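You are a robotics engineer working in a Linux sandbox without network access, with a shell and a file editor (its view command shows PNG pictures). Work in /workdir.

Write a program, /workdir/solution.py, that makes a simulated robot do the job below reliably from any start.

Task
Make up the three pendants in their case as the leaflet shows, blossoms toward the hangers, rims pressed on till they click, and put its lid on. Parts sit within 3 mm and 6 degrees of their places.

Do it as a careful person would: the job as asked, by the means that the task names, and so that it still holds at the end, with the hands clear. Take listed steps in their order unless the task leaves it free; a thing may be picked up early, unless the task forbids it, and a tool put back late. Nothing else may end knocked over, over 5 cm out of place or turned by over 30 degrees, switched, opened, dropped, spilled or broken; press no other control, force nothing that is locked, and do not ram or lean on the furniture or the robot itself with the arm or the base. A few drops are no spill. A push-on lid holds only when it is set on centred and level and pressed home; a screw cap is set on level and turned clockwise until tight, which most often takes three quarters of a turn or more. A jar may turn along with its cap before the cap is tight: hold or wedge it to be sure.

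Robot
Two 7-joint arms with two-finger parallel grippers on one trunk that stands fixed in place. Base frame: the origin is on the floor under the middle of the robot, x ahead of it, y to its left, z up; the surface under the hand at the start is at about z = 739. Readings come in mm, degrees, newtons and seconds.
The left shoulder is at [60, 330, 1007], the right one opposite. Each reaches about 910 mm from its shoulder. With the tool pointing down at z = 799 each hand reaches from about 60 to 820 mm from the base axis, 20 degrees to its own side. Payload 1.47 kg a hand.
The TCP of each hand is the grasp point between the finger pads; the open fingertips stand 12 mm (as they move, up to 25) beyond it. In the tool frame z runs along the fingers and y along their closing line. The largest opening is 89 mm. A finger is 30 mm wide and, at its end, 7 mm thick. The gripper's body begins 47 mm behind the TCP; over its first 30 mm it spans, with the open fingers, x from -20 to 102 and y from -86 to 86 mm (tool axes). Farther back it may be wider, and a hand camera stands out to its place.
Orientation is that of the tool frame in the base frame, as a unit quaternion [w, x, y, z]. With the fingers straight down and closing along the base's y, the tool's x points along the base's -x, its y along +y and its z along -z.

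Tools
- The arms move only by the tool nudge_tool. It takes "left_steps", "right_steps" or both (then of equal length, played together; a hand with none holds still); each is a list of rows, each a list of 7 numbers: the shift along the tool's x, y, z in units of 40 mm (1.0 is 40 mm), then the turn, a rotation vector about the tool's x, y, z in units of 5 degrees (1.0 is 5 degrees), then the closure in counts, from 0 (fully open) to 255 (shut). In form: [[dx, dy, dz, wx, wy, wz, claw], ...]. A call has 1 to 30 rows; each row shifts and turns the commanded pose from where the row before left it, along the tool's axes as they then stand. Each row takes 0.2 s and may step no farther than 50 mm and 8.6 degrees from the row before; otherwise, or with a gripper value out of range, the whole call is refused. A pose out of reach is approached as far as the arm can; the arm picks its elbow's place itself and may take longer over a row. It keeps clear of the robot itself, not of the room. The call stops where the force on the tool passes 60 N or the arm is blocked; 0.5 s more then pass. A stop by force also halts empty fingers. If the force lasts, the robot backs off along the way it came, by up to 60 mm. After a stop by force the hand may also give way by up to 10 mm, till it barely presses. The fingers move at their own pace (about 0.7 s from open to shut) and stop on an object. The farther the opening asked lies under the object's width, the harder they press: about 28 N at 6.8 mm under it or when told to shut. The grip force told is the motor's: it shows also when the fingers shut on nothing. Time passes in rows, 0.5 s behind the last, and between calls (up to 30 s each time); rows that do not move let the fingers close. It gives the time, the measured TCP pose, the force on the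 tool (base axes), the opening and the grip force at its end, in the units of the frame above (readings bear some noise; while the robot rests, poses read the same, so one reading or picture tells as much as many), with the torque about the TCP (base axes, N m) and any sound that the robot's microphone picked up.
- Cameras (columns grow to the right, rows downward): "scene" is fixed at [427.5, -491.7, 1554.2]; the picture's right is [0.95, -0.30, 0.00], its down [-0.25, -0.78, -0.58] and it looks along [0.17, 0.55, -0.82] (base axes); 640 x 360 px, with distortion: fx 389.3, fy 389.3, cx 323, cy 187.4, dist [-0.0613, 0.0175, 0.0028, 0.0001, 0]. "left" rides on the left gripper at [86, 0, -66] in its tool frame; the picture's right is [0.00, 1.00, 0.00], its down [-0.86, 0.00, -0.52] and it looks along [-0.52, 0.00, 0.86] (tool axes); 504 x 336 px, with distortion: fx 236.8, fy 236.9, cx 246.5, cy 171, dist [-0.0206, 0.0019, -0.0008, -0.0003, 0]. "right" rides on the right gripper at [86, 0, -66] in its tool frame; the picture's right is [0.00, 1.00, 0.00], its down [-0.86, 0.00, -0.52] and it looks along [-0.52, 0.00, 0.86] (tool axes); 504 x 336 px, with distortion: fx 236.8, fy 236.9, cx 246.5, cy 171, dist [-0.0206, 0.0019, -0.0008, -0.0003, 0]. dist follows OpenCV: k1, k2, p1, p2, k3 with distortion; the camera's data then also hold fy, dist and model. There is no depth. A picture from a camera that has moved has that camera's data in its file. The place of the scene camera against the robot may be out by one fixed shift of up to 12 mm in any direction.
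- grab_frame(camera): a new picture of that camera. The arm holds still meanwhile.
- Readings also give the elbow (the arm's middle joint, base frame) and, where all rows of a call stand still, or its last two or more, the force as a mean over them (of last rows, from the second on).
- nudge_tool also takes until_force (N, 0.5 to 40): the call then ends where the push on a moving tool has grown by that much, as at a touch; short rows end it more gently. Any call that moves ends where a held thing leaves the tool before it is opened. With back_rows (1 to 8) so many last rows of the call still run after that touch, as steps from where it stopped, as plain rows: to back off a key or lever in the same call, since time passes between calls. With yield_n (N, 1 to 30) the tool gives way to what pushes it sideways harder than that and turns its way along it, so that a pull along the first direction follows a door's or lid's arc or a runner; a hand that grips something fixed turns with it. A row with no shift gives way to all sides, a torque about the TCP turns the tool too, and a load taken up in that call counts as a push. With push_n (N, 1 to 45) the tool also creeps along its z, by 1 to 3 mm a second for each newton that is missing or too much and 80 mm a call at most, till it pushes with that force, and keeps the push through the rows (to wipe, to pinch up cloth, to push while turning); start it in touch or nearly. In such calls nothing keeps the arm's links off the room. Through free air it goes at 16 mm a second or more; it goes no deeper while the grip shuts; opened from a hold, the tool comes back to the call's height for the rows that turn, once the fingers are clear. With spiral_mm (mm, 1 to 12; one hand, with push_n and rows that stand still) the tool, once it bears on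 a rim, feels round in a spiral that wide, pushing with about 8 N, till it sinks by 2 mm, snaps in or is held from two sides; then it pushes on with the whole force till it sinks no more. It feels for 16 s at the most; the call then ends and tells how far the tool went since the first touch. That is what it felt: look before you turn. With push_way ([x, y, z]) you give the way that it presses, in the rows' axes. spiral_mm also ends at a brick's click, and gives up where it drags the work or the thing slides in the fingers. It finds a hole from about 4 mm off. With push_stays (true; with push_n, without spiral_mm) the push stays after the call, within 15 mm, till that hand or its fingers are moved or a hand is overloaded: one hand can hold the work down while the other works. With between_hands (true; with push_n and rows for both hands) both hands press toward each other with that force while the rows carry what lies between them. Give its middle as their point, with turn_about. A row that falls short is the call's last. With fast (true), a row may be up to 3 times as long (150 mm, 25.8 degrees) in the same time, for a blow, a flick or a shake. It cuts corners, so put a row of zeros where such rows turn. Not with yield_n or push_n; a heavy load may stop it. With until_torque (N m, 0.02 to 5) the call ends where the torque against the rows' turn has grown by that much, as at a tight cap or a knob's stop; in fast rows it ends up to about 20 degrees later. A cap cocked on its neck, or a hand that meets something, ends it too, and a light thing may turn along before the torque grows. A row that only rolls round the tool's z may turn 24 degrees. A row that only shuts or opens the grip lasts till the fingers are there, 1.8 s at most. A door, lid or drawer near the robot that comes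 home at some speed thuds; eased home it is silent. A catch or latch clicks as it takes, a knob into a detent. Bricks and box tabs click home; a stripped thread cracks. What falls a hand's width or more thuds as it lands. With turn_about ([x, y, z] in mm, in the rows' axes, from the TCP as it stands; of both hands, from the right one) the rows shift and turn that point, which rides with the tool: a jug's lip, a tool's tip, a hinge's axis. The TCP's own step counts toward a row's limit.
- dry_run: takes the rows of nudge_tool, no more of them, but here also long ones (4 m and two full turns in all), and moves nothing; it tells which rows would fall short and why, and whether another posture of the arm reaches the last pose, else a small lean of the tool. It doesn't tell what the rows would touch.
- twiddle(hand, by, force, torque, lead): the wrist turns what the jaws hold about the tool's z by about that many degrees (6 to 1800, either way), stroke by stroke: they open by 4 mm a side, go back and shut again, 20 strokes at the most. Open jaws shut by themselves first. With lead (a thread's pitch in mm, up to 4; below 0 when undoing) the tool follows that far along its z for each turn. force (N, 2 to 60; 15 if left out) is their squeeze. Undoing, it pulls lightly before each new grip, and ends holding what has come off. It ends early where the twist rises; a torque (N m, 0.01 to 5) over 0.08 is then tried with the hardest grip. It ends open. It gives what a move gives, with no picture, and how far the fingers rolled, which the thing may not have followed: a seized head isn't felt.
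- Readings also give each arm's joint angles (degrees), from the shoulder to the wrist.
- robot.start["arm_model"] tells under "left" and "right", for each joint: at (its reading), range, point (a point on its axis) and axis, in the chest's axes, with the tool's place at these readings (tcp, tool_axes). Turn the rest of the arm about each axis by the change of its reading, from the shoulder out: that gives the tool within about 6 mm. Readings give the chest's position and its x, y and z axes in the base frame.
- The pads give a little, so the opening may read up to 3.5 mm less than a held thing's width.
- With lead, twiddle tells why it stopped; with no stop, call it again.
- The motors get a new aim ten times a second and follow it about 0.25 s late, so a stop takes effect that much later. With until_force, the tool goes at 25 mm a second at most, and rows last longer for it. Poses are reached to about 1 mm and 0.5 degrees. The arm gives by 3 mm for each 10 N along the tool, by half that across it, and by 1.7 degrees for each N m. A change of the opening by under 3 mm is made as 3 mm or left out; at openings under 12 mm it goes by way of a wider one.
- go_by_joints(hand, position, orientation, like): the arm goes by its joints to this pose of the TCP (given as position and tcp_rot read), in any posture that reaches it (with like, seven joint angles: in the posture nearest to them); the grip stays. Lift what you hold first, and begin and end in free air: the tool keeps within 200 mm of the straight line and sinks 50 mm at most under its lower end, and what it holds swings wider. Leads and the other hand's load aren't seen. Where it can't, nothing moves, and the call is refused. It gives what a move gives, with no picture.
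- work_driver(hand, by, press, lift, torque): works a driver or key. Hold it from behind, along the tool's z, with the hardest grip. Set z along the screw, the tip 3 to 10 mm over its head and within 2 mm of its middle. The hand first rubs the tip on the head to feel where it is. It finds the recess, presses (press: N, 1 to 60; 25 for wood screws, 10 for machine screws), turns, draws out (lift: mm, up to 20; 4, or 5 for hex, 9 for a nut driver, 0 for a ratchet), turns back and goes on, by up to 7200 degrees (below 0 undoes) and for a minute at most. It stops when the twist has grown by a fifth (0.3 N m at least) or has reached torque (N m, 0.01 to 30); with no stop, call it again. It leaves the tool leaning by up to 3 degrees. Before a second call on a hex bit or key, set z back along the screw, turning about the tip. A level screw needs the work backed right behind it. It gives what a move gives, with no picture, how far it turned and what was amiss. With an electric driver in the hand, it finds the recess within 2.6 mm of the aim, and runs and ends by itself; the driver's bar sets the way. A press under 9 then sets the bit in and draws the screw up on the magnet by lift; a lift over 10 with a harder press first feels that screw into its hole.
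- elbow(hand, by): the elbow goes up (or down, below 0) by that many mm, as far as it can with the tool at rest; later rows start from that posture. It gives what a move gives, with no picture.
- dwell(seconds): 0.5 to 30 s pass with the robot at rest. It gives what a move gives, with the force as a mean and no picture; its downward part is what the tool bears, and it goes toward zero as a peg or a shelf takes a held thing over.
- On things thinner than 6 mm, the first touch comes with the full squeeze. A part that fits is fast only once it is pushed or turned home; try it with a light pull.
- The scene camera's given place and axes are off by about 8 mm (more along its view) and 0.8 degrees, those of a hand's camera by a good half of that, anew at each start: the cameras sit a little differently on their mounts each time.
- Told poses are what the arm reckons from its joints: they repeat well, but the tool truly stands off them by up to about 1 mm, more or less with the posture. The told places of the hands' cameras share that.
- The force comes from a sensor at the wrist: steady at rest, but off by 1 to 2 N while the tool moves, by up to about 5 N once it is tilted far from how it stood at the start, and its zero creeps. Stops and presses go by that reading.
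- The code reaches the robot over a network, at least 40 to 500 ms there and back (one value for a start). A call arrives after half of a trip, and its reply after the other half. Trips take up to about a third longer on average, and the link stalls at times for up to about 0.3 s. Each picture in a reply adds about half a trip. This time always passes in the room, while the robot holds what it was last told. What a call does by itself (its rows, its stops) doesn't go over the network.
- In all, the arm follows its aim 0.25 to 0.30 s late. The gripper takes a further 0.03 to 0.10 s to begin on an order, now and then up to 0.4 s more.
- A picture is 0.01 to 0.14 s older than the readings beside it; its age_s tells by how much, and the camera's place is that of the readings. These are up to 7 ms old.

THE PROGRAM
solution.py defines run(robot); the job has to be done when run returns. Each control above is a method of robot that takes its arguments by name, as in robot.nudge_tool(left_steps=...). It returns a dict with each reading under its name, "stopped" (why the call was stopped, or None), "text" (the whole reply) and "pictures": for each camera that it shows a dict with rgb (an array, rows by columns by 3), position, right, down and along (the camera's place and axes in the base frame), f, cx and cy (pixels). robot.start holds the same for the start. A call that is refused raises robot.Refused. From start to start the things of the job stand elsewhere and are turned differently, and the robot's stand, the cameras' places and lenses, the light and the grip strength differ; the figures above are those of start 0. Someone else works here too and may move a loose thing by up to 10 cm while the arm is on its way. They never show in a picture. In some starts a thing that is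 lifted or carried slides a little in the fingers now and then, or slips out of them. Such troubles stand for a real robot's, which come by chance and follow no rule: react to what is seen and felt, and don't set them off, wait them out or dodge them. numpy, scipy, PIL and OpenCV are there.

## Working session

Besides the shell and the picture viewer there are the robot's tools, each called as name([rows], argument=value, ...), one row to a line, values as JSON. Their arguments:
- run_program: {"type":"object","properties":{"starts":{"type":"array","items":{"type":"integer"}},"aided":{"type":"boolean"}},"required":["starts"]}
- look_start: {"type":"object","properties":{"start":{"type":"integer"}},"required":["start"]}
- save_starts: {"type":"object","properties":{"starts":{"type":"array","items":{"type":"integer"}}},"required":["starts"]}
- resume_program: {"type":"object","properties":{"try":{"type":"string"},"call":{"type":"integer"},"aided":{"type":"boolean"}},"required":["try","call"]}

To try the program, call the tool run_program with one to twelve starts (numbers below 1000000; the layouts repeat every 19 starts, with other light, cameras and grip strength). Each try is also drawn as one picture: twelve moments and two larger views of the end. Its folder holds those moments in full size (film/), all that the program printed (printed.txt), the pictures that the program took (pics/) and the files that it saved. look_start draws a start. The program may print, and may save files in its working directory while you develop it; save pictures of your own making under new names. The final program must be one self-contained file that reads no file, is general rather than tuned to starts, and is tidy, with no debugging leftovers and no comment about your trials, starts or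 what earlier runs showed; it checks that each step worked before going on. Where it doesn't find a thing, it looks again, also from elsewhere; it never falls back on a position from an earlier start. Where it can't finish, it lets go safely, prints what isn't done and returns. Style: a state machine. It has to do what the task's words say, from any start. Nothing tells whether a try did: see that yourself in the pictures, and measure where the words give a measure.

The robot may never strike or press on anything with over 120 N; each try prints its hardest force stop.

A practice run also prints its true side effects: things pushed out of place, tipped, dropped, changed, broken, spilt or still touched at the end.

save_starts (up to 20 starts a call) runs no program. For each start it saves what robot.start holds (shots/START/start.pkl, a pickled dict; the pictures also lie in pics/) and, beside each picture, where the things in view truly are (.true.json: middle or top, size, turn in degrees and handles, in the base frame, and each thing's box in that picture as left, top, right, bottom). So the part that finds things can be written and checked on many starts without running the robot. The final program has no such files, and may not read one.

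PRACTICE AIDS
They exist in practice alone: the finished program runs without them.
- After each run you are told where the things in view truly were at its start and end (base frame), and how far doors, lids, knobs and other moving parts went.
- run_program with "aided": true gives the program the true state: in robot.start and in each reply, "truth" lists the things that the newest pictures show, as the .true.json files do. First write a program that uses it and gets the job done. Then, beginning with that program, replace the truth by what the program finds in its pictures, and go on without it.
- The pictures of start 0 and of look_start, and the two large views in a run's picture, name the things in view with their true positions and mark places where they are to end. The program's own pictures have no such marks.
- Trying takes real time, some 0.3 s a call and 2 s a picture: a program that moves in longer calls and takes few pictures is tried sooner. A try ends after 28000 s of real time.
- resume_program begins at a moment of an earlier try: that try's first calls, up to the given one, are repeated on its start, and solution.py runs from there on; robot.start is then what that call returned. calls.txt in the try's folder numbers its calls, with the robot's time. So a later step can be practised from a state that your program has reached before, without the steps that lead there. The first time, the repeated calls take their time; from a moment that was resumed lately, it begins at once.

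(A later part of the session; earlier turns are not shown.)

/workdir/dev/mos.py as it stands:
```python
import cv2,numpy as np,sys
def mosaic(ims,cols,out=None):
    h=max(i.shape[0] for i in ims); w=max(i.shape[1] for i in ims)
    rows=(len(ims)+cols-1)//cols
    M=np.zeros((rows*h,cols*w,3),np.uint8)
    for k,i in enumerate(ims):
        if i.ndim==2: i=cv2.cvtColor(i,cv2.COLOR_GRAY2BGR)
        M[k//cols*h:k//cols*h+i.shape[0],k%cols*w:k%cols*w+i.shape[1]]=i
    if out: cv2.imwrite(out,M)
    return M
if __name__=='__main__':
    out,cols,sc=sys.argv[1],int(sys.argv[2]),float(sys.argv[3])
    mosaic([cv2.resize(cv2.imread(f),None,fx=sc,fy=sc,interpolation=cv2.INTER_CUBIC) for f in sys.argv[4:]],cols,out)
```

```bash
cd /workdir/dev && cat p2.py p3.py
```

```text
# ---------------------------------------------------------------------- arms

class Setback(Exception):
    """A step did not go as expected."""


class Arm:
    """One arm with its gripper and camera.

    Rows are steps from the commanded pose, which is not told: aim is its estimate.
    """
    WRIST_BACK, WRIST_OFFSET, SPAN = 247.0, 76.0, 634.0
    FULLY_OPEN = 88.8

    def __init__(self, robot, name, readings):
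        self.robot, self.name, self.readings = robot, name, readings
        self.side = 1 if name == "left" else -1
        self.shoulder = np.add(readings["chest position"], readings["arm_model"][name]["point"][0])
        self.mount, self.heard = np.zeros(6), ""
        self.claw = self.counts(self.opening)
        self.aim = self.pose

    @property
    def pose(self):
        w, x, y, z = self.readings[self.name + "_tcp_rot"]
        return Pose(self.readings[self.name + "_position"], Rotation.from_quat([x, y, z, w]).as_matrix())

    @property
    def opening(self):
        return self.readings[self.name + "_grip_width"]

    def counts(self, opening):
        return int(np.clip(round(255 * (1 - opening / self.FULLY_OPEN)), 0, 255))

    def bearing(self, point):
        x, y = point[:2] - self.shoulder[:2]
        return np.degrees(np.arctan2(y, x))

    def outward(self, point):
        """The yaw at which the wrist is in the middle of its range: camera away from the shoulder."""
        return self.bearing(point) + 180

    def roll(self, pose):
        return wrap(pose.yaw - self.outward(pose([0, 0, -self.WRIST_BACK])))

    def overreach(self, pose):
        """How much too far from the shoulder a pose lies (below 0: in reach)."""
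        x, y, z = pose.inverse(self.shoulder)
        return np.hypot(z + self.WRIST_BACK, np.hypot(x, y) - self.WRIST_OFFSET) - self.SPAN

    def in_reach(self, pose):
        """The pose, drawn toward the shoulder as far as needed."""
        inward = rotation(z=self.bearing(pose.p)) @ [-1, 0, 0]
        for _ in range(3):
            pose = pose.moved(inward * max(self.overreach(pose), 0))
        return pose

    def line(self, start, end, step):
        """Poses along a straight line, on which the wrist turns the way round that its range allows."""
        turn = wrap(end.yaw - start.yaw)
        swing = wrap(self.bearing(end.p) - self.bearing(start.p)) + self.roll(end) - self.roll(start)
        turn += 360 * round((swing - turn) / 360)
        first, last = (rotation_vector(rotation(z=-p.yaw) @ p.R @ DOWN) for p in (start, end))
        count = int(max(length(end.p - start.p) / step, np.hypot(turn, length(last - first)) / 7)) + 1
        return [Pose(start.p + k * (end.p - start.p),
                     rotation(z=start.yaw + k * turn) @ rotation(*first + k * (last - first)) @ DOWN)
                for k in np.arange(1, count + 1) / count]

    def play(self, poses, **options):
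        """One call along the poses. Gives why it was stopped, or None."""
        steps = [a.inverse @ b for a, b in zip([self.aim] + poses, poses)]
        rows = [[*(s.p / 40).tolist(), *(rotation_vector(s.R) / 5).tolist(), self.claw] for s in steps]
        reply = self.robot.nudge_tool(**{self.name + "_steps": rows}, **options)
        self.readings.update(reply)
        self.heard += reply.get("heard") or ""
        stopped, pose = reply["stopped"], self.pose
        aim = poses[-1]
        if stopped:
            aim = min(poses, key=lambda p: abs(p.p[2] - pose.p[2])).at_z(pose.p[2])
        shift, turn = pose.p - aim.p, rotation_vector(pose.R @ aim.R.T)
        share = 0.25 if length(shift) < 1.5 and length(turn) < 0.7 else 1.0
        self.aim = Pose(aim.p + share * shift, rotation(*share * turn) @ aim.R)
        if "left the tool" in (stopped or ""):
            raise Setback(f"something slipped out of the {self.name} hand")
        return stopped

    def move(self, *goals, step=40.0):
        """Through free air, by way of the goals."""
        poses = []
        for start, end in zip((self.aim,) + goals, goals):
            poses += self.line(start, end, step)
        poses += poses[-1:] * 2
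        while poses:
            stretch, poses = poses[:30], poses[30:]
            stopped = self.play(stretch)
            miss = self.aim.inverse @ stretch[-1]
            if stopped or length(miss.p) > 8 or length(rotation_vector(miss.R)) > 4:
                raise Setback(f"the {self.name} arm did not get there ({stopped or 'fell short'})")
            if poses:
                poses = self.line(self.aim, poses[0], step) + poses[1:]

    def swing(self, goal):
        """By the joints, into the plain elbow-up posture. For an empty hand high over the table."""
        x, y, z = goal([0, 0, -self.WRIST_BACK]) - self.shoulder
        bend = np.clip(np.hypot(np.hypot(x, y) - self.WRIST_OFFSET, z) / 650, 0, 1)
        like = [-self.side * self.bearing(goal.p), 60 * bend - 20, 0, 190 - 130 * bend, 0, 50,
                self.side * self.roll(goal)]
        self.readings.update(self.robot.go_by_joints(
            hand=self.name, position=goal.p.tolist(), like=[float(angle) for angle in like],
            orientation=np.roll(Rotation.from_matrix(goal.R).as_quat(), 1).tolist()))
        self.aim = self.pose
        if length(self.aim.p - goal.p) > 10:
            raise Setback(f"the {self.name} arm did not swing there")

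    def grip(self, opening):
        self.claw = self.counts(opening)
        self.play([self.aim] * 2)

    def touch(self, lowest, force=4.0):
        """Sink until the push has grown by force, to this height at the most. Tells if it touched."""
        count = int(np.clip(self.aim.p[2] - lowest + 1, 1, 30))
        heights = np.linspace(self.aim.p[2], lowest, count + 1)[1:]
        return bool(self.play([self.aim.at_z(z) for z in heights], until_force=force))

    @property
    def pressing_way(self):
        """The way to press without dragging: under load the arm gives by turning about its shoulder."""
        drop, reach = self.shoulder[2] - self.aim.p[2], length((self.aim.p - self.shoulder)[:2])
        return rotation(z=self.bearing(self.aim.p)) @ [-drop, 0, -reach] / np.hypot(drop, reach)

    def press(self, force):
        """From a touch, push down with this force and ease off again."""
        start, depth = self.aim, 8 + 1.3 * force
        poses = [start.moved(self.pressing_way * d) for d in np.linspace(0, depth, int(depth / 2))[1:]]
        if not self.play(poses, until_force=force):
            self.aim = poses[-1]
            self.play(poses[::-6] + [start] * 2)

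    def feel_round(self):
        """Search in a small spiral for the place where what is held sinks."""
        way = (self.aim.R.T @ self.pressing_way).tolist()
        self.play([self.aim] * 6, push_n=10, push_way=way, spiral_mm=2.5)

    def lift(self, height):
        """Straight up from a contact, which may have left the commanded pose below the true one."""
        self.play([self.aim.raised(height * share) for share in (0.5, 1, 1, 1)])

    def look(self):
        picture = self.robot.grab_frame(camera=self.name)["pictures"][self.name]
        return View(picture, self.pose, self.opening, self.mount)


def hand_points(opening):
    """Points on the fingers, the camera and the gripper's body, in the tool frame."""
    y, z = opening / 2, fingertip(opening)
    finger = [(y, z), (y + 7, z), (y + 8, z - 12), (y + 14, z - 24), (y + 22, z - 42), (y + 42, z - 60)]
    return np.array([[x, sign * b, c] for x in (-15, -5, 5, 15) for sign in (1, -1) for b, c in finger]
                    + [[x, b, -47] for x in (72, 102) for b in (-17, 17)]
                    + [[x, b, -85] for x in (-55, 40) for b in (-55, 0, 55)], float)


def lowest_tip(tool, opening):
    return tool(hand_points(opening)[:48])[:, 2].min()


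# ----------------------------------------------------------------- the table

@dataclass
class Thing:
    """A part or the lid. pose is None while it is not known where it lies."""
    kind: str
    form: str = ""
    pose: Pose = None
    done: bool = False

    def __str__(self):
        return f"{self.form} {self.kind}".strip()

    @property
    def outline(self):
        return LID if self.kind == "lid" else SHAPES[self.form].grown(BORDER[self.kind])

    @property
    def handle(self):
        """The outline that the fingers take."""
        return KNOB if self.kind == "lid" else self.outline

    @property
    def top(self):
        return {"lid": LID_TOP, "glass": WALL_TOP["glass"] + DOME_RISE}.get(self.kind, 8.6)

    @property
    def period(self):
        """The turn after which its outline is the same again; 0 if it always is."""
        return SYMMETRY.get(self.form, 180)

    @property
    def has_heading(self):
        """Whether one can see how it is turned."""
        return str(self) != "round rim"

    def edges(self, seated=False):
        if self.kind == "lid":
            return lid_edges(not seated)
        rows = [part_edges(self.kind, SHAPES[self.form], seated)]
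        if self.kind == "setting":
            rows.append(eye_edges(SHAPES[self.form]))
        elif str(self) == "round glass":
            rows.append(rose_edges())
        return np.vstack(rows)


class Table:
    """What is known of the table and the things on it."""
    SEAT = {"setting": FELT_TOP, "glass": FELT_TOP + SETTING_FLOOR, "rim": FELT_TOP + 4.4,
            "lid": PLINTH_TOP + 0.6}

    def __init__(self, z):
        self.z, self.scale, self.case, self.clutter = z, 1.0, None, None
        self.lid = Thing("lid")
        self.parts = [Thing(kind, form) for kind in ("setting", "glass", "rim") for form in SHAPES]
        self.things = self.parts + [self.lid]

    def seat(self, thing):
        x, y = POCKETS.get(thing.form, (0, 0))
        return self.case @ Pose(np.array([x, y, self.SEAT[thing.kind]]) * self.scale)

    def edges(self, thing, seated=False):
        return scaled(thing.edges(seated), self.scale)

    def body(self, thing, pose):
        """Points whose hull encloses the thing."""
        return pose(thing.outline.grown(0.5).prism(0, thing.top) * self.scale)

    def placed_bodies(self):
        return [self.body(part, self.seat(part)) for part in self.parts if part.done]

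    def gap(self, points, pose, outline, top=-np.inf):
        """How far points are clear of an upright solid."""
        local = pose.inverse(points) / self.scale
        return np.maximum(outline.distance(local[..., :2]), local[..., 2] - top) * self.scale

    def solids(self, without=()):
        """Pose, outline and height of everything known that stands on the table."""
        found = [] if "case" in without else [(self.case, PLINTH, FELT_TOP + 15)]
        for thing in self.things:
            if thing.pose and not thing.done and not any(thing is other for other in without):
                found.append((thing.pose, thing.outline, thing.top))
                if thing.kind == "lid":
                    found.append((thing.pose, KNOB.grown(4), KNOB_TOP))
                elif thing.kind == "setting":
                    eye = Pose([0, (thing.outline.b + EYE_OFFSET) * self.scale, 0])
                    found.append((thing.pose @ eye, EYE, EYE_TOP))
        return found

    def ground(self, place):
        """The height on which a thing would lie at this place."""
        for pose, outline, top in ((self.case, FELT, FELT_TOP), (self.lid.pose, LID, LID_TOP)):
            if pose and self.gap(place, pose, outline, np.inf) < 0:
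                return self.z + top * self.scale
        return self.z

    def crowding(self, points, without=()):
        """A cost for points that come near a known thing."""
        return sum(max(7 - self.gap(points, *solid).min(), 0) ** 2 / 4 for solid in self.solids(without))

    def hazard(self, points):
        """A cost for points that pass low over unknown things."""
        gaps = self.clutter.query(points[points[:, 2] < self.z + 108, :2])[0]
        return 12 * (1 - gaps.min(initial=16) / 16)

    def note_clutter(self, cells):
        cells = at_height(cells, self.z)
        gaps = np.min([self.gap(cells, pose, outline, np.inf) - top / 2
                       for pose, outline, top in self.solids()], 0)
        self.clutter = cKDTree(cells[gaps > 14, :2])

    def nearest_views(self, views, point, count=3):
        seeing = [view for view in views if view.plan(point[None, None], 60.0)[1][0, 0] > 0]
        return sorted(seeing, key=lambda view: length(view.camera.p - point))[:count]

    def read_marks(self, thing, pose, views):
        """How well a part's flower or eye shows, and its pose turned to suit."""
        if thing.kind in ("rim", "lid"):
            return 0.0, pose
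        read = read_flower if thing.kind == "glass" else read_eye
        score, turn = read(SHAPES[thing.form], pose, self.scale, views, thing.period)
        return score, pose.turned(turn)

    def locate(self, thing, pose, views, radius, slack, seated=False):
        """Search for a thing near a pose and fit it; slack is as for fit."""
        edges, turn = self.edges(thing, seated), slack[3] * thing.has_heading
        step = 0.5 if thing is self.lid else 2.0
        _, pose = search(edges, pose, views, radius, 0.7, np.arange(-turn, turn + 0.1, step))
        return fit(edges, pose, views, (*slack[:3], turn), (1.5, 1, 1))

    def identify(self, place, views, radius):
        """For each part, how well it explains what lies at a place, and its pose if so."""
        found, shown = [], {"setting": 0.0, "glass": 0.0}
        for part in self.parts:
            edges = scaled(part_edges(part.kind, SHAPES[part.form]), self.scale)
            _, pose = search(edges, Pose(place), views, radius, 0.8, np.arange(0, part.period or 1, 8))
            score, pose = fit(edges, pose, views, (3, 0.3, 0, 10 if part.period else 0), (1.5, 1, 1))
            found.append((score, pose))
        for kind in shown:
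            i = max((i for i, part in enumerate(self.parts) if part.kind == kind), key=lambda i: found[i][0])
            shown[kind], pose = self.read_marks(self.parts[i], found[i][1], views)
            found[i] = found[i][0], pose
        flower, eye = np.clip(shown["glass"] / 0.4, 0, 1), np.clip(shown["setting"] / 0.15 - 0.8, 0, 1)
        trust = {"glass": 0.3 + 0.7 * flower, "setting": (0.8 + 0.3 * eye) * (1 - 0.5 * flower),
                 "rim": (1.2 - 0.4 * eye) * (1 - 0.5 * flower)}
        return [(score * trust[part.kind], pose) for part, (score, pose) in zip(self.parts, found)]

    def find_case(self, views):
        """Tells whether the case was found in a survey's views."""
        found = [(0.0, None)]
        for pose in TableMap(views, self.z).cases():
            outline = pose(FELT.prism(FELT_TOP, FELT_TOP))[None]
            view = max(views, key=lambda v: v.plan(outline, 62.0)[1].sum())
            found += [sight_case(pose.turned(turn), view, 12) for turn in (0, 180)]
        score, pose = best(found)
        if score > 0.35:
            self.case = Pose.level([*pose.p[:2], self.z], pose.yaw)
        return score > 0.35

    def find_things(self, views):
        """Find the lid and the loose parts in a survey's views."""
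        chart, found = TableMap(views, self.z), [(0.25, None)]
        for pose in chart.lids():
            near = self.nearest_views(views, pose.p)
            if near and (length(pose.p - self.case.p) > 60 or all(part.done for part in self.parts)):
                edges = self.edges(self.lid)
                _, pose = search(edges, pose, near, 12, 1.5, np.arange(-5, 5.1, 1))
                found.append(fit(edges, pose, near, (5, 0.5, 0, 3)))
        self.lid.pose = best(found)[1]
        loose = [i for i, part in enumerate(self.parts) if not part.done]
        taken = [self.seat(part).p for part in self.parts if part.done]
        readings = []
        for place in chart.rings()[:len(loose) + 9 if loose else 0]:
            place = at_height(place[:2], self.ground(place))
            near = self.nearest_views(views, place)
            if near and all(length(place - p) > 25 for p in taken):
                readings.append(self.identify(place, near, 6.4))
        for i in loose:
            self.parts[i].pose = None
        scores = np.array([[reading[i][0] for i in loose] for reading in readings])
        for row, column in zip(*linear_sum_assignment(-scores.reshape(len(readings), len(loose)))):
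            if scores[row, column] > 0.25:
                self.parts[loose[column]].pose = readings[row][loose[column]][1]
        self.note_clutter(chart.clutter())


# ------------------------------------------------------------------ planning

@dataclass
class Plan:
    """grip is the tool's pose in the thing's frame; the thing goes to its seat, turned
    by turn, or, if spot is given, first to that pose on the table."""
    arm: Arm
    grip: Pose
    width: float
    turn: float = 0.0
    spot: Pose = None


class Planner:
    """Chooses the arm and the grip."""
    TIP_HEIGHT = 3.2
    SPARE_OPENING = 9.0

    def __init__(self, table, arms):
        self.table, self.arms = table, arms

    def clearance(self, thing, grip):
        """How high over the thing's underside the fingers' lowest corner is to stand."""
        if thing.kind == "lid":
            return LID_TOP * self.table.scale + 2.5
        return self.TIP_HEIGHT if grip.tilt < 8 else 0.8

    def grips(self, thing, tilted):
        """Ways to hold a thing: a cost, the tool's pose in its frame, and the width between the pads."""
        if thing.kind == "setting":
            offsets = (0, -20, 20) if tilted and not thing.period else (0,)
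            yaws = [side + offset for side in (90, 270) for offset in offsets]
        else:
            yaws = range(90, 450, {"oval": 90 if tilted else 180, "square": 90}.get(thing.form, 15))
        pitches = (0, -10, 10, -18, 18, 25, 32, 39, 45) if tilted else (0,)
        leans = (0, -3, 3, -6, 6) if tilted and thing.period and thing.kind != "lid" else (0,)
        for yaw in yaws:
            width = thing.handle.width(yaw + 90) * self.table.scale
            for pitch in pitches:
                for lean in leans:
                    grip = Pose.tool([0, 0, 0], yaw, pitch, lean)
                    edge = np.interp(abs(pitch), [0, 10, 25, 45], [0, 6, 11.5, 15])
                    middle = grip([-np.sign(pitch) * edge, 0, fingertip(width)])
                    lift = self.clearance(thing, grip) - lowest_tip(grip, width)
                    awkward = yaw % 180 != 90 and (thing.form == "oval" or thing.kind == "setting")
                    eye_hidden = str(thing) == "round setting" and yaw == 90 and not tilted
                    yield (abs(pitch) / 8 + abs(lean) + 2 * awkward + 30 * eye_hidden,
                           grip.moved(at_height(-middle[:2], lift)), width)

    def cost(self, arm, tool, width, without):
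        """What speaks against standing at this pose with the fingers around a thing."""
        overreach, roll = max(arm.overreach(tool), arm.overreach(tool.raised(50))), abs(arm.roll(tool))
        if overreach > 0 or roll > 160:
            return np.inf
        points = tool(hand_points(width + self.SPARE_OPENING))
        low = max(self.table.z + 25 - points[48:, 2].min(), 0)
        return (max(overreach + 30, 0) / 10 + roll / 100 + max(roll - 120, 0) / 8 + low
                + self.table.crowding(points, without) + self.table.hazard(points))

    def picks(self, thing, pose, tilted):
        for price, grip, width in self.grips(thing, tilted):
            for arm in self.arms:
                cost = price + self.cost(arm, pose @ grip, width, [thing])
                if cost < np.inf:
                    yield cost, Plan(arm, grip, width)

    def direct(self, thing, pose):
        """The cheapest way from this pose straight to the seat, with its cost."""
        turns = range(0, 360, thing.period or 30) if thing.kind in ("rim", "lid") else [0]
        seat, found = self.table.seat(thing), [(-np.inf, None)]
        for cost, plan in sorted(self.picks(thing, pose, thing.kind == "lid"), key=lambda p: p[0]):
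            if cost < -best(found)[0]:
                found += [(-cost - self.cost(plan.arm, seat.turned(t) @ plan.grip, plan.width, [thing, "case"]),
                           Plan(plan.arm, plan.grip, plan.width, t)) for t in turns]
        score, plan = best(found)
        return -score, plan

    def free_spots(self, thing):
        """Places on the bare table, the roomiest and handiest first."""
        table = self.table
        spots = at_height(grid(np.arange(380, 660, 20), np.arange(-240, 241, 20)), table.z).reshape(-1, 3)
        room = np.min([table.gap(spots, pose, outline, np.inf) for pose, outline, _ in table.solids([thing])]
                      + [table.clutter.query(spots[:, :2])[0] + 10], 0) - thing.outline.a
        far = np.max([length(spots - arm.shoulder) for arm in self.arms], 0)
        merit = np.minimum(room, 45) - np.maximum(far - 690, 0) / 4 - length(spots - thing.pose.p) / 100
        return spots[np.argsort(-merit)[:4]]

    def fetch(self, thing):
        """The cheapest way to a spot on the table from which the thing can go to its seat."""
        cost, plan = min(self.picks(thing, thing.pose, True), key=lambda p: p[0], default=(np.inf, None))
        found = [(-np.inf, None)]
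        for place in self.free_spots(thing) if plan else ():
            for roll in (0, -35, 35, -70, 70, -105, 105):
                spot = Pose.level(place, plan.arm.outward(place) + roll - plan.grip.yaw)
                more = self.cost(plan.arm, spot @ plan.grip, plan.width, [thing])
                if cost + more < -best(found)[0]:
                    found.append((-cost - more - self.direct(thing, spot)[0],
                                  Plan(plan.arm, plan.grip, plan.width, spot=spot)))
        score, plan = best(found)
        return -score, plan

    def choose(self, thing):
        cost, plan = self.direct(thing, thing.pose)
        if cost > 20:
            other_cost, other = self.fetch(thing)
            if other_cost + 12 < cost:
                plan = other
        if plan is None:
            raise Setback(f"the {thing} is out of reach")
        return plan
```

```bash
cd /workdir/dev && cat p4.py dbg.py
```

```text
# --------------------------------------------------------- the state machine

class State(enum.Enum):
    SURVEY = enum.auto()
    CALIBRATE = enum.auto()
    FIND = enum.auto()
    CHOOSE = enum.auto()
    LOOK = enum.auto()
    PICK = enum.auto()
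    SET_DOWN = enum.auto()
    AIM = enum.auto()
    INSERT = enum.auto()
    PRESS = enum.auto()
    CHECK = enum.auto()
    RECOVER = enum.auto()
    FINISH = enum.auto()
    END = enum.auto()


class Job:
    """Each state is a method of that name, which gives the next state or raises a Setback."""
    MOST_SETBACKS = 6
    LOOK_OPENING = 66.0
    # Where the TCP stands for the survey: x, and y toward the arm's own side.
    SURVEY = ((370, 340), (540, 340), (710, 340), (710, 110), (540, 110), (370, 110))
    # Views for the calibration: wrist roll, pitch, and the case's middle in the tool frame.
    CALIBRATION = ((0, 0, (20, 0, 130)), (0, 0, (10, 45, 72)), (0, 0, (10, -45, 72)),
                   (0, 28, (0, 0, 100)), (60, 0, (25, 0, 72)), (120, 0, (25, 0, 72)),
                   (120, -22, (10, 0, 80)), (-60, 20, (10, 0, 100)), (-120, 0, (25, 0, 72)),
                   (-120, -22, (10, 0, 80)))
    # How far over its seat a thing first meets what it goes into.
    ENTRY = {"setting": 4.0, "glass": 4.8, "rim": 4.2, "lid": 6.6}
    # How far over its seat a thing may stand in the fingers once it has gone in.
    PROUD = {"setting": 2.0, "glass": 3.2, "rim": 2.9, "lid": 3.0}

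    def __init__(self, robot):
        self.robot, readings = robot, dict(robot.start)
        self.arms = [Arm(robot, name, readings) for name in ("left", "right")]
        self.table = Table(739.0)
        self.planner = Planner(self.table, self.arms)
        self.sightings = {arm: [] for arm in self.arms}
        self.calibrated, self.views, self.setbacks = False, [], 0
        self.arm = self.thing = self.plan = self.held = self.goal = None

    def run(self):
        state = State.SURVEY
        while state is not State.END:
            try:
                state = getattr(self, state.name.lower())()
            except (Setback, self.robot.Refused) as setback:
                print(f"{state.name.lower()}: {setback}")
                self.setbacks += 1
                state = State.END if state is State.FINISH else State.RECOVER
        undone = [str(thing) for thing in self.table.things if not thing.done]
        print("Not done: " + ", ".join(undone) if undone else "The pendants are made up and the lid is on.")

    # ---- moves that several states use

    def park(self, arm):
        """Up, and out of the other arm's way."""
        place = np.array([330, 470 * arm.side, self.table.z + 240])
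        if length(arm.pose.p - place) > 20:
            arm.claw = arm.counts(self.LOOK_OPENING)
            if arm.pose.p[2] < self.table.z + 180:
                arm.move(arm.in_reach(arm.aim.at_z(self.table.z + 190)))
            arm.swing(Pose.tool(place, arm.outward(place)))

    def take_turn(self, arm):
        for other in self.arms:
            if other is not arm:
                self.park(other)
        self.arm = arm

    def travel(self, goal):
        """Up, across and down again, no higher than what lies between demands."""
        table, arm, options = self.table, self.arm, []
        points = hand_points(arm.opening if self.held else max(arm.opening, self.LOOK_OPENING))
        if self.held:
            points = np.r_[points, table.body(self.thing, self.held)]
        footprint = cKDTree(np.r_[arm.aim(points), goal(points)][:, :2])
        for height in (20, 45, 60, 115, 160):
            ends = [arm.in_reach(pose.raised(max(table.z + height - pose(points)[:, 2].min(), 0)))
                    for pose in (arm.aim, goal)]
            swept = np.vstack([pose(points) for pose in arm.line(*ends, 12.0)])
            risk = (table.crowding(swept, [self.thing] if self.held else [])
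                    + table.hazard(swept[footprint.query(swept[:, :2])[0] > 20]))
            options.append((-risk - height / 40, ends))
        arm.move(*best(options)[1], goal, step=30.0 if self.held else 45.0)

    def lookout(self, tool, point, height):
        """A pose over tool, with the fingertips this high, from which the camera looks down on a point."""
        pose = tool.raised(height - lowest_tip(tool, self.LOOK_OPENING))
        off = at_height((point - pose([86, 0, -66]))[:2], 0)
        return self.arm.in_reach(pose.moved(off * max(1 - 52 / length(off), 0)))

    def refind_case(self, views, hidden_by=()):
        """Bring the case's pose up to date from close views; tells how far it had moved."""
        table = self.table
        edges, hidden = scaled(case_edges(), table.scale), table.placed_bodies() + list(hidden_by)
        found = []
        for radius, step, turns in ((10, 1.0, np.arange(-5, 5.1)), (104, 1.6, (0,))):
            _, pose = search(edges, table.case.at_z(table.z), views, radius, step, turns, hidden_by)
            score, pose = fit(edges, pose, views, (3, 0.5, 0, 2), hidden_by=hidden)
            found.append((score - 0.05 * len(found), pose))
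        score, pose = best(found)
        if score < 0.3:
            raise Setback("the case is not where it was")
        moved, table.case = length(pose.p - table.case.p), pose
        return moved

    def refind_held(self, view):
        """Measure how the thing sits in the fingers."""
        thing, table = self.thing, self.table
        score, pose = table.locate(thing, view.tool @ self.held, [view], 2.8, (2, 0.3, 0.5, 6),
                                   seated=thing is table.lid)
        if score < 0.2:
            raise Setback(f"the {thing} does not sit right in the fingers")
        self.held = view.tool.inverse @ pose

    def release(self):
        arm, self.held = self.arm, None
        arm.grip(arm.opening + 8)
        arm.lift(24)

    # ---- states

    def survey(self):
        """Pictures of the whole table, each time from slightly different places."""
        shift = rotation(z=137 * self.setbacks) @ [30 * min(self.setbacks, 1), 0, 0]
        self.views = []
        for arm in self.arms:
            self.take_turn(arm)
            self.park(arm)
            arm.claw = arm.counts(0)
            for x, y in self.SURVEY:
                place = np.array([x, y * arm.side, self.table.z + 175]) + shift
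                arm.move(arm.in_reach(Pose.tool(place, 180, 15)))
                self.views.append(arm.look())
        if not self.table.find_case(self.views):
            raise Setback("the case was not found")
        return State.FIND if self.calibrated else State.CALIBRATE

    def calibrate(self):
        """See the case from all round with each camera; that also gives table height and scale."""
        table = self.table
        for arm in [arm for arm in self.arms[::-1] if not self.sightings[arm]]:
            self.take_turn(arm)
            arm.claw = arm.counts(0)
            series, middle = [], table.case([0, 0, FELT_TOP])
            for roll, pitch, where in self.CALIBRATION:
                pose = Pose.tool(middle, arm.outward(middle) + roll * arm.side, pitch)
                pose = arm.in_reach(pose @ Pose(np.negative(where)))
                arm.move(*([] if series else [arm.in_reach(pose.at_z(table.z + 175))]), pose)
                view = arm.look()
                score, pose = sight_case(table.case, view, 100)
                if score < 0.3 or length((pose.p - table.case.p)[:2]) > 28:
                    raise Setback("the case is not where it was")
                series.append((view, pose))
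            self.sightings[arm] = series
        table.z, table.scale, error = calibrate(list(self.sightings.values()))
        if error > 1.0:
            self.sightings = {arm: [] for arm in self.arms}
            raise Setback("the views of the case disagree")
        self.calibrated = True
        view, _ = self.sightings[self.arm][-2]
        table.case = table.case.at_z(table.z)
        self.refind_case([view])
        return State.FIND

    def find(self):
        self.table.find_things(self.views)
        return State.CHOOSE

    def choose(self):
        """The next thing in the leaflet's order: settings, glasses, rims, lid."""
        waiting = [thing for thing in self.table.things if not thing.done]
        if not waiting:
            return State.FINISH
        ready = [thing for thing in waiting if thing.kind == waiting[0].kind and thing.pose]
        if not ready:
            raise Setback(f"the {waiting[0]} was not found")
        self.thing = ready[self.setbacks % len(ready)]
        self.plan = self.planner.choose(self.thing)
        return State.LOOK

    def look(self):
        """A close look at the thing, from over its grip."""
        table, thing, plan = self.table, self.thing, self.plan
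        self.take_turn(plan.arm)
        self.arm.claw = self.arm.counts(self.LOOK_OPENING)
        height = max(table.z + 55, thing.pose.p[2] + thing.top + (55 if thing is table.lid else 25))
        self.travel(self.lookout(thing.pose @ plan.grip, thing.pose.p, height))
        view, expected = self.arm.look(), thing.pose
        if thing is table.lid:
            score, pose = table.locate(thing, expected, [view], 6.3, (3, 0.3, 0, 3))
        else:
            readings = table.identify(expected.p, [view], 4.8)
            score, pose = best(readings)
            seen = table.parts[[r[0] for r in readings].index(score)]
            if score > 0.3 and seen is not thing and not seen.done:
                thing.pose, seen.pose = seen.pose, pose
                self.setbacks += 1
                return State.CHOOSE
            score, pose = readings[table.parts.index(thing)]
            _, pose = table.locate(thing, pose, [view], 0.7, (1, 0.3, 0, 6))
        if score < 0.25:
            raise Setback(f"the {thing} is not where it was")
        if thing.kind in ("rim", "lid"):
            turn = pose.yaw - expected.yaw
            pose = pose.turned(wrap(turn, thing.period or 1e-6) - turn)
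        thing.pose = pose
        return State.PICK if abs(wrap(pose.yaw - expected.yaw)) < 12 else State.CHOOSE

    def pick(self):
        table, thing, plan, arm = self.table, self.thing, self.plan, self.arm
        tool, opening = thing.pose @ plan.grip, plan.width + Planner.SPARE_OPENING
        clearance = self.planner.clearance(thing, plan.grip)
        floor = LID_TOP * table.scale if thing is table.lid else 0.0
        contact = tool.raised(thing.pose.p[2] + floor - lowest_tip(tool, opening))
        arm.claw = arm.counts(opening)
        over = contact.raised(KNOB_TOP - LID_TOP + 5 if thing is table.lid else thing.top + 4)
        arm.move(over.at_z(max(arm.aim.p[2] - 25, over.p[2])), over, step=20.0)
        arm.touch(contact.p[2] - 3.5)
        error = arm.pose.p[2] - contact.p[2]
        if error > 3.5:
            raise Setback(f"the fingers met something over the {thing}")
        arm.move(tool.raised(error))
        arm.grip(0)
        if abs(arm.opening - plan.width) > 3.5:
            raise Setback(f"the fingers did not close on the {thing}")
        self.held = arm.pose.inverse @ thing.pose
        self.held = self.held.moved([0, -self.held.p[1], 0])
        arm.move(arm.aim.raised(6), arm.aim.raised(20), step=8.0)
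        self.refind_held(arm.look())
        return State.SET_DOWN if plan.spot else State.AIM

    def set_down(self):
        """Leave the thing on the table, where it can be taken with a better grip."""
        arm, tool = self.arm, self.plan.spot @ self.held.inverse
        self.travel(tool.raised(20))
        arm.move(tool.raised(7), step=10.0)
        arm.touch(tool.p[2] - 4)
        pose = arm.pose @ self.held
        self.thing.pose = Pose.level([*pose.p[:2], self.table.z], pose.yaw)
        self.release()
        return State.CHOOSE

    def aim(self):
        """Carry the thing to beside its seat, and see both in one picture."""
        table, thing, arm = self.table, self.thing, self.arm
        for _ in range(3):
            seat = table.seat(thing)
            tool = seat.turned(self.plan.turn) @ self.held.inverse
            hover = tool.raised(table.z + FELT_TOP + 32 - seat.p[2])
            off = at_height((seat.p - hover([86, 0, -66]))[:2], 0)
            if thing is table.lid:
                way = rotation(z=hover.yaw) @ [1, 0, 0]
                self.travel(arm.in_reach(hover.moved(way * 85)))
            else:
                self.travel(arm.in_reach(hover.moved(off * (1 - 40 / length(off)))))
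            view = arm.look()
            self.refind_held(view)
            hidden = [table.body(thing, view.tool @ self.held)]
            if self.refind_case([view], hidden) < 10:
                break
        self.goal = table.seat(thing)
        if thing.kind in ("glass", "rim"):
            setting = table.parts[list(SHAPES).index(thing.form)]
            edges = table.edges(setting, seated=True)
            _, pose = fit(edges, table.seat(setting), [view], (1, 0.1, 0, 2), (1.5, 1, 1), hidden)
            if length(pose.p - table.seat(setting).p) < 2:
                self.goal = Pose(pose.at_z(self.goal.p[2]).p, (pose if thing.period else self.goal).R)
        return State.INSERT

    def insert(self):
        """Lower the thing by feel; if it lands on an edge, feel round until it goes in."""
        thing, arm = self.thing, self.arm
        tool = self.goal.turned(self.plan.turn) @ self.held.inverse
        over, proud = tool.raised(self.ENTRY[thing.kind] + 3), tool.p[2] + self.PROUD[thing.kind]
        arm.heard = ""
        arm.move(over.at_z(arm.aim.p[2]), over.raised(4), over, step=15.0)
        arm.touch(tool.p[2] - 4)
        arm.press(8)
        if arm.pose.p[2] > proud:
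            arm.feel_round()
        elif thing.kind in ("rim", "lid") and "snap" not in arm.heard:
            arm.press(25 if thing.kind == "rim" else 15)
        self.release()
        return State.PRESS if thing.kind == "rim" and "snap" not in arm.heard else State.CHECK

    def press(self):
        """Press a rim home with both fingertips."""
        table, thing, arm = self.table, self.thing, self.arm
        opening = self.plan.width - 10
        tool = Pose.tool(self.goal([0, 0, thing.top * table.scale + fingertip(opening)]), arm.aim.yaw)
        arm.claw = arm.counts(opening)
        arm.move(tool.raised(max(arm.aim.p[2] - tool.p[2], 10)), tool.raised(7), step=10.0)
        arm.touch(tool.p[2] - 4)
        arm.press(40)
        arm.lift(20)
        return State.CHECK

    def check(self):
        """See from two sides that the thing sits in its place."""
        table, thing, arm = self.table, self.thing, self.arm
        arm.claw = arm.counts(self.LOOK_OPENING)
        middle = self.lookout(arm.aim, self.goal.p, table.z + (95 if thing is table.lid else 62))
        views = []
        for side in (-32, 32):
            arm.move(arm.in_reach(middle @ Pose([0, side, 0])))
            views.append(arm.look())
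        self.refind_case(views, [] if thing is table.lid else [table.body(thing, self.goal)])
        seat = table.seat(thing).turned(self.plan.turn)
        score, pose = table.locate(thing, seat, views, 2.8, (2, 2, 3, 8), seated=True)
        thing.pose, thing.done = pose, True
        return State.CHOOSE

    def recover(self):
        """Let go of what is held, get clear, and look the table over again."""
        arm = self.arm
        if self.held and arm.opening > 8:
            arm.touch(arm.aim.p[2] - 60)
        if self.held or arm.opening > 8:
            self.held = None
            arm.grip(arm.opening + 8)
        arm.move(arm.in_reach(arm.aim.raised(40)))
        return State.SURVEY if self.setbacks < self.MOST_SETBACKS else State.FINISH

    def finish(self):
        for arm in self.arms:
            self.park(arm)
        return State.END


def run(robot):
    Job(robot).run()


# ======== development instrumentation
import pickle, time, traceback, builtins
LOG = open('log.txt', 'w'); SHOTS = []; TRUTH = {}; CTX = {'state': '', 'job': None, 'calls': 0}
def log(*a):
    LOG.write(' '.join(str(x) for x in a) + '\n'); LOG.flush()
def r1(x, n=1): return np.round(np.asarray(x, float), n).tolist()
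def print(*a): builtins.print(*a); log('PRINT', *a)
def tname(t): return 'glazed case lid' if t.kind == 'lid' else f"{t.form} " + dict(setting='brass setting', glass='picture glass', rim='bronze rim')[t.kind]
def terr(t, pose):
    q = TRUTH.get(tname(t))
    if not q or pose is None: return None
    c = np.array(q['centre'][:2]) - (rotation(z=q['yaw']) @ [0, 6.2, 0])[:2] * (t.kind == 'setting')
    return r1(pose.p[:2] - c), r1(pose.p[2] - q['foot_top_z'][0]), r1(wrap(pose.yaw - q['yaw'], 360 if t.kind in ('setting', 'glass') else t.period or 1e-3)), 'tilt', r1(pose.tilt), q['tilt']
class Spy:
    def __init__(s, r): s.r, s.start, s.Refused = r, r.start, r.Refused
    def __getattr__(s, n):
        def f(**k):
            o = getattr(s.r, n)(**k); CTX['calls'] += 1
            for t in o.get('truth') or []: TRUTH[t['name']] = t
            if n != 'grab_frame':
                h = k.get('hand') or ('left' if 'left_steps' in k else 'right')
                opt = {a: b for a, b in k.items() if a in ('until_force', 'push_n', 'spiral_mm')}
                known = ('stopped', 'text', 'clock', 'pictures', 'truth', 'chest')
                extra = {a: b for a, b in o.items() if not a.startswith(known + ('left', 'right'))}
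                log('   ', CTX['calls'], o['clock'], n[:2], h[0], len(k.get(h + '_steps', [])), opt or '', o[h + '_position'], 'F', o[h + '_wrist_force'], ('T', o[h + '_torque']) if opt else '', 'w', o[h + '_grip_width'], 'q', [round(a) for a in o[h + '_joint angles']], (o['stopped'] or '')[:150], extra or '')
                if o.get('heard'): log('      HEARD', o['heard'])
            return o
        return f
_look = Arm.look
def look(self):
    v = _look(self); j = CTX['job']
    SHOTS.append(dict(v.picture, rgb=cv2.imencode('.png', np.asarray(v.picture['rgb']))[1], tag=CTX['state'], thing=str(j.thing), done=[t.done for t in j.table.things], hand=self.name, p=v.tool.p, R=v.tool.R, width=v.opening, mount=self.mount, held=j.held and (j.held.p, j.held.R), truth=list(TRUTH.values()), z=j.table.z, scale=j.table.scale, case=j.table.case and (j.table.case.p, j.table.case.R)))
    log('    shot', len(SHOTS) - 1)
    return v
Arm.look = look
_fit = fit
def fit(edges, pose, views, slack, *a, **k):
    s, p = _fit(edges, pose, views, slack, *a, **k)
    import sys
    who = sys._getframe(1).f_code.co_name
    if who == 'locate': who = sys._getframe(2).f_code.co_name
    if who not in ('identify', 'sight_case', '<genexpr>'): log('    fit', who, round(s, 2), r1(p.p, 2), 'yaw', r1(p.yaw), 'tilt', r1(p.tilt), 'moved', r1(p.p - pose.p, 2), r1(wrap(p.yaw - pose.yaw)))
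    return s, p
_sight = sight_case
def sight_case(*a):
    s, p = _sight(*a); log('    sight', round(s, 2), r1(p.p), r1(p.yaw)); return s, p
_cal = calibrate
def calibrate(series):
    o = _cal(series); log('    calib', r1(o, 3), [r1(s[0][0].mount, 2) for s in series]); return o
_ident = Table.identify
def identify(self, place, views, radius):
    o = _ident(self, place, views, radius); log('    ident', r1(place, 0), ' '.join('%s%s%2d' % (p.kind[0], p.form[0], 100 * s) for p, (s, _) in zip(self.parts, o))); return o
Table.identify = identify
def wrap_state(name):
    f = getattr(Job, name)
    def g(self):
        CTX['state'], CTX['job'] = name, self; t0 = time.process_time()
        log('==', name, self.thing)
        o = f(self); t = self.thing
        if name == 'find':
            for x in self.table.things: log('    found', x, x.done, terr(x, x.pose))
        if name == 'choose' and o is State.LOOK:
            p = self.plan; log('    plan', t, p.arm.name, 'roll', round(p.arm.roll(t.pose @ p.grip)), 'grip', round(p.grip.yaw), 'tilt', round(p.grip.tilt), 'turn', p.turn, 'spot', p.spot and r1(p.spot.p, 0))
        if name in ('look', 'check'): log('    ERR', name, t, terr(t, t.pose))
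        if name in ('pick', 'aim'): log('    ERR held', t, terr(t, self.arm.pose @ self.held), r1(self.held.p, 2))
        if name == 'check' and t.pose:
            d = self.table.seat(t).turned(self.plan.turn).inverse @ t.pose; log('    REL', r1(d.p), r1(wrap(d.yaw)), 'tilt', r1(d.tilt))
        if name == 'aim': log('    goal', r1(self.goal.p, 2), 'tool', r1((self.goal.turned(self.plan.turn) @ self.held.inverse).p, 2))
        if name == 'check' and TRUTH.get('pendant case') and TRUTH.get(tname(t)):
            c = TRUTH['pendant case']; self.table.case, keep = Pose.level([*c['centre'][:2], c['foot_top_z'][0]], c['yaw']), self.table.case
            log('    TRUE seat-minus-thing', t, terr(t, self.table.seat(t)), TRUTH[tname(t)]['foot_top_z'], 'case', c['centre'], c['yaw']); self.table.case = keep
        if time.process_time() - t0 > 3: log('    cpu', round(time.process_time() - t0, 1))
        return o
    setattr(Job, name, g)
for s_ in State:
    if s_ is not State.END: wrap_state(s_.name.lower())
def run(robot):
    try: Job(Spy(robot)).run()
    except Exception: print(traceback.format_exc()[-900:])
    for k in range(0, len(SHOTS), 80): pickle.dump(SHOTS[k:k + 80], open('shots%d.pkl' % (k // 80), 'wb'))
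```

```bash
cd /workdir && ls runs | tail -30; ls runs/010_start21; ls dev; cat dev/ev.py dev/t9.py dev/ov.py dev/cm.py dev/sh.py
```

```text
002_start1
003_start0
004_start0
005_start0
006_start0
006_start14
006_start4
006_start5
007_start3
007_start4
008_start3
008_start4
009_start3
009_start4
009_start5
010_start20
010_start21
010_start26
010_start27
010_start28
010_start29
calls.txt
film
film.png
log.txt
pics
printed.txt
shots0.pkl
shots1.pkl
solution.py
__pycache__
base.py
cal0.pkl
cal1.pkl
cm.py
dbg.py
e1.py
e2.py
e3.py
e4.py
ev.py
f1.py
f2.py
f3.py
f4.py
f5.py
f6.py
f7.py
fl.pkl
fl.py
fl2.py
fl3.py
ins.py
lg.py
mk.sh
mos.py
ov.py
p1.py
p2.py
p3.py
p4.py
prog.py
q_case0.pkl
q_glass.pkl
q_rim.pkl
q_setting.pkl
sh.py
t1.py
t2.py
t3.py
t4.py
t5.py
t6.py
t7.py
t8.py
t9.py
tab.py
tpl_oval.npy
tpl_round.npy
v0.py
v1.py
import sys,re
# context before each setback
d=sys.argv[1]; n=int(sys.argv[2]); which=[int(a) for a in sys.argv[3:] if a[0]!='-']
L=[l for l in open(f'/workdir/runs/{d}/log.txt').read().split('\n')]
idx=[i for i,l in enumerate(L) if l.startswith('PRINT')]
for k,i in enumerate(idx):
    if which and k not in which: continue
    for l in L[max(0,i-n):i+1]:
        l=re.sub(r'\{"(left|right) joints allow.*?\](, |\})?','{',l).rstrip('{ ')
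        l=re.sub(r'stopped in row (\d+) \(\w+ hand\): the force on the tool changed[^{]*',r'TOUCH\1 ',l)
        l=re.sub(r'stopped in row (\d+) \(\w+ hand\): the held thing left.*',r'SLIP\1 ',l)
        l=re.sub(r" \('T', .*?\)",'',l).replace("{'until_force': ","u").replace("'tilt', ",'t')
        if '-q' not in sys.argv: l=re.sub(r' q \[.*?\]','',l)
        print(l.strip()[:170])
    print()
import pickle,prog
from prog import *
import glob
def load(d): return sum((pickle.load(open(f,'rb')) for f in sorted(glob.glob(f'../runs/{d}/shots*.pkl'))),[])
def rgb(s): return s['rgb'] if s['rgb'].ndim==3 else cv2.imdecode(s['rgb'],1)
def mk(s,m=None): return View(dict(s,rgb=rgb(s)),Pose(s['p'],s['R']),s['width'],s['mount'] if m is None else m)
from t9 import *
from mos import mosaic
def crop(v,pose,edges=None,r=34,k=5,free=None):
    c=v.project(pose.p[None]+[0,0,4])[0]; d=length(v.camera.p-pose.p); R=int(r*v.picture['f']/d)
    x0,y0=int(c[0])-R,int(c[1])-R
    M=np.float32([[1,0,-x0],[0,1,-y0]]); im=cv2.warpAffine(np.clip(v.rgb,0,255).astype(np.uint8),M,(2*R,2*R))[...,::-1]
    s=420/(2*R); im=cv2.resize(im,(420,420),interpolation=cv2.INTER_CUBIC).copy()
    if edges is not None:
        _,_,uv,_,_=v.visible(edges,pose,v.free() if free is None else free)
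        for u in uv: cv2.circle(im,tuple(((u-[x0,y0]+0.5)*s-0.5).round().astype(int).tolist()),1,(0,0,255),-1)
    return im
from ov import *
import sys
def tn(t): return 'glazed case lid' if t.kind == 'lid' else f"{t.form} " + dict(setting='brass setting', glass='picture glass', rim='bronze rim')[t.kind]
def surveys(S):
    out=[];cur=[]
    for i,s in enumerate(S):
        if s['tag']=='survey':
            cur.append(i)
            if len(cur)==12: out.append(cur); cur=[]
        else: cur=[]
    return out
def table(S,ids):
    s=next((s for s in S[ids[-1]+1:] if s['tag'] not in('survey','calibrate')),S[-1])
    T=Table(s['z']); T.scale=s['scale']; T.case=Pose(*s['case'])
    for t,d in zip(T.things,S[ids[-1]]['done']):
        t.done=d
        if d: t.pose=T.seat(t)
    return T,[mk(S[i]) for i in ids]
def ortho(V,z,step=2):
    ch=TableMap(V,z); tot=0;w=1e-3
    for v in V:
        im,tr=v.plan(ch.cells(0,step),62.); tr=tr*np.exp(-length(ch.cells(0,step)-v.camera.p)/15+20); tot=tot+im*tr[...,None]; w=w+tr
    return np.clip(tot/w[...,None],0,255).astype(np.uint8)[...,::-1].copy()
if __name__=='__main__':
  ims=[]
  for d in sys.argv[1:]:
    S=load(d); T,V=table(S,surveys(S)[0]); T.find_things(V); im=ortho(V,T.z)
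    for x,y in T.clutter.data: cv2.circle(im,(int((x-220)/2),int((y+620)/2)),0,(255,0,255),-1)
    ims.append(im)
  mosaic(ims,4,'../view/a.png')
import sys
from t9 import *
from mos import mosaic
S=load(sys.argv[1]); ims=[]
for i in sys.argv[3:]:
    s=S[int(i)]; im=rgb(s)[...,::-1].copy(); cv2.putText(im,f"{i} {s['tag']} {s['thing']}",(4,330),0,0.5,(0,255,255),1); ims.append(im)
mosaic(ims,int(sys.argv[2]),'/workdir/view/a.png')
```

```bash
cd /workdir && for r in runs/00[789]* runs/010*; do echo "== $r"; grep -n -B3 "left the tool" $r/log.txt | cut -c1-220; done | head -120
```

```text
== runs/007_start3
== runs/007_start4
232-    ERR held square setting ([0.6, 1.2], -0.1, -0.0, 'tilt', 0.4, 1) [-0.58, -0.42, 30.07]
233-    goal [586.98, -102.64, 759.22] tool [586.4, -102.97, 789.3]
234-== insert square setting
235:    116 219.2 nu r 9  [587.0, -103.0, 795.6] F [0.1, -0.4, 0.3] w 0.0 q [14, 33, 11, 102, -9, 46, 122] stopped in row 8 (right hand): the held thing left the tool; the commanded pose is now the measured one {"right j
236:PRINT insert: the right arm did not get there (stopped in row 8 (right hand): the held thing left the tool; the commanded pose is now the measured one)
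--
383-    178 320.8 nu r 17 {'until_force': 4.0} [589.2, -102.2, 785.7] F [1.2, 0.1, 0.4] w 45.2 q [22, 33, 2, 103, -2, 44, -65] stopped in row 14 (right hand): the force on the tool changed by as much as was asked; the co
384-    179 322.1 nu r 3  [587.6, -102.8, 789.7] F [0.3, -0.2, 0.2] w 45.2 q [21, 33, 2, 102, -2, 45, -65]  {"right joints allow a turn about the tool's z of": [270.0, -140.0]}
385-    180 323.4 nu r 2  [587.9, -102.5, 790.9] F [-1.1, -0.7, 2.7] w 33.8 q [21, 33, 2, 102, -2, 45, -65]  {"right joints allow a turn about the tool's z of": [270.0, -140.0]}
386:    181 324.4 nu r 5  [587.9, -102.5, 803.6] F [0.3, -0.1, 0.2] w 0.0 q [21, 31, 2, 102, -2, 47, -65] stopped in row 3 (right hand): the held thing left the tool; the commanded pose is now the measured one {"right jo
387:PRINT pick: the right arm did not get there (stopped in row 3 (right hand): the held thing left the tool; the commanded pose is now the measured one)
== runs/008_start3
479-    193 424.9 nu r 12 {'until_force': 4.0} [564.8, 31.7, 808.3] F [0.3, 0.3, 1.3] ('T', [-0.05, 0.06, 0.0]) w 27.6 q [24, 40, 15, 88, -12, 54, 42] stopped in row 9 (right hand): the force on the tool changed by as mu
480-    194 428.5 nu r 10 {'push_n': 45} [567.8, 36.7, 806.2] F [-11.0, -6.0, 39.4] ('T', [-0.53, 0.27, -0.37]) w 26.0 q [25, 41, 15, 86, -12, 53, 42]  {'heard': 'snap'}
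481-      TEXT clock: 428.5 | heard: snap
482:    195 431.3 nu r 4  [565.6, 30.8, 806.8] F [0.4, 0.8, 2.6]  w 27.6 q [24, 40, 15, 89, -12, 52, 42] stopped in row 4 (right hand): the held thing left the tool; the commanded pose is now the measured one 
483:PRINT press: the right arm did not get there (stopped in row 4 (right hand): the held thing left the tool; the commanded pose is now the measured one)
== runs/008_start4
477-    191 377.5 nu r 12 {'until_force': 4.0} [593.7, 29.0, 798.9] F [0.6, -0.1, 1.5] ('T', [0.01, 0.11, 0.0]) w 28.1 q [31, 45, 4, 80, -3, 55, 39] stopped in row 9 (right hand): the force on the tool changed by as much
478-    192 380.8 nu r 10 {'push_n': 45} [595.5, 31.8, 797.1] F [-19.9, -11.5, 45.8] ('T', [-0.63, 0.57, -0.22]) w 28.5 q [32, 46, 4, 80, -4, 55, 39]  {'heard': 'snap'}
479-      TEXT clock: 380.8 | heard: snap
480:    193 382.7 nu r 4  [595.3, 29.3, 798.1] F [0.4, 0.2, 1.8]  w 23.9 q [31, 44, 4, 81, -3, 54, 39] stopped in row 4 (right hand): the held thing left the tool; the commanded pose is now the measured one 
481:PRINT press: the right arm did not get there (stopped in row 4 (right hand): the held thing left the tool; the commanded pose is now the measured one)
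== runs/009_start3
== runs/009_start4
554-    fit refind_held 0.5 [732.0, -103.9, 758.38] yaw 101.0 tilt 0.1 moved [-0.46, 0.1, -0.22] -0.1
555-    ERR held lid ([-1.0, 1.1], 0.4, -0.0, 'tilt', 0.1, 0) [-11.06, 0.02, 56.15]
556-== aim lid
557:    288 582.6 nu r 17  [731.0, -102.8, 909.9] F [0.2, 0.1, 0.8]  w 0.0 q [6, 46, 20, 64, -12, 62, -17] stopped in row 5 (right hand): the held thing left the tool; the commanded pose is now the measured one 
558:PRINT aim: the right arm did not get there (stopped in row 5 (right hand): the held thing left the tool; the commanded pose is now the measured one)
== runs/009_start5
== runs/010_start20
394-    191 374.2 nu l 2  [783.0, 286.4, 781.1] F [0.3, -0.7, 3.6]  w 0.0 q [-4, 61, 13, 56, -14, 57, -81]  
395-PRINT pick: the fingers did not close on the square setting
396-== recover square setting
397:    192 375.4 nu l 4  [782.6, 286.9, 818.3] F [-0.1, -0.1, -0.1]  w 0.0 q [-3, 59, 14, 55, -14, 62, -82] stopped in row 3 (left hand): the held thing left the tool; the commanded pose is now the measured one 
== runs/010_start21
260-    fit refind_held 0.51 [418.97, 40.66, 768.16] yaw -154.9 tilt 0.7 moved [0.46, -0.43, 0.38] -0.2
261-    ERR held square setting ([0.6, 0.0], 0.2, 0.1, 'tilt', 0.7, 0) [0.02, 0.1, 27.54]
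262-== aim square setting
263:    134 256.6 nu r 20  [429.9, -260.8, 829.0] F [0.0, 0.0, 0.3]  w 0.0 q [-9, -4, 19, 147, 3, 36, 6] stopped in row 20 (right hand): the held thing left the tool; the commanded pose is now the measured one 
== runs/010_start26
465-    fit refind_held 0.32 [793.3, -215.99, 755.75] yaw 0.0 tilt 0.1 moved [-0.77, -0.49, -0.09] -0.0
466-    ERR held round rim ([-2.7, -1.0], -0.2, 0.0, 'tilt', 0.1, 0) [-15.42, -0.26, 24.31]
467-== set_down round rim
468:    227 437.4 nu r 19  [686.9, -164.4, 824.8] F [-1.1, -1.3, -1.5]  w 0.0 q [7, 32, 8, 109, -3, 15, -6] stopped in row 7 (right hand): the held thing left the tool; the commanded pose is now the measured one 
== runs/010_start27
== runs/010_start28
== runs/010_start29
150-    fit refind_held 0.48 [784.09, 225.13, 762.28] yaw -115.5 tilt 0.2 moved [0.2, 0.28, 0.18] 0.1
151-    ERR held oval setting ([0.7, -0.6], 0.3, 0.5, 'tilt', 0.2, 0) [-13.5, -0.04, 26.06]
152-== set_down oval setting
153:    79 138.6 nu l 14  [632.0, 163.2, 791.3] F [-0.7, 1.0, -1.3]  w 0.0 q [-3, 30, 16, 121, -18, 6, 2] stopped in row 7 (left hand): the held thing left the tool; the commanded pose is now the measured one 
--
244-    fit refind_held 0.43 [443.35, -197.75, 762.19] yaw 141.3 tilt 0.3 moved [0.01, -0.19, 0.01] -0.1
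245-    ERR held round setting ([-0.6, -0.6], 0.2, 0.3, 'tilt', 0.3, 0) [0.28, -0.13, 27.21]
246-== aim round setting
247:    120 204.5 nu l 30  [478.7, -144.7, 884.4] F [-0.2, 0.4, -0.4]  w 0.0 q [36, 37, 17, 80, -11, 64, 2] stopped in row 16 (left hand): the held thing left the tool; the commanded pose is now the measured one {'heard'
```

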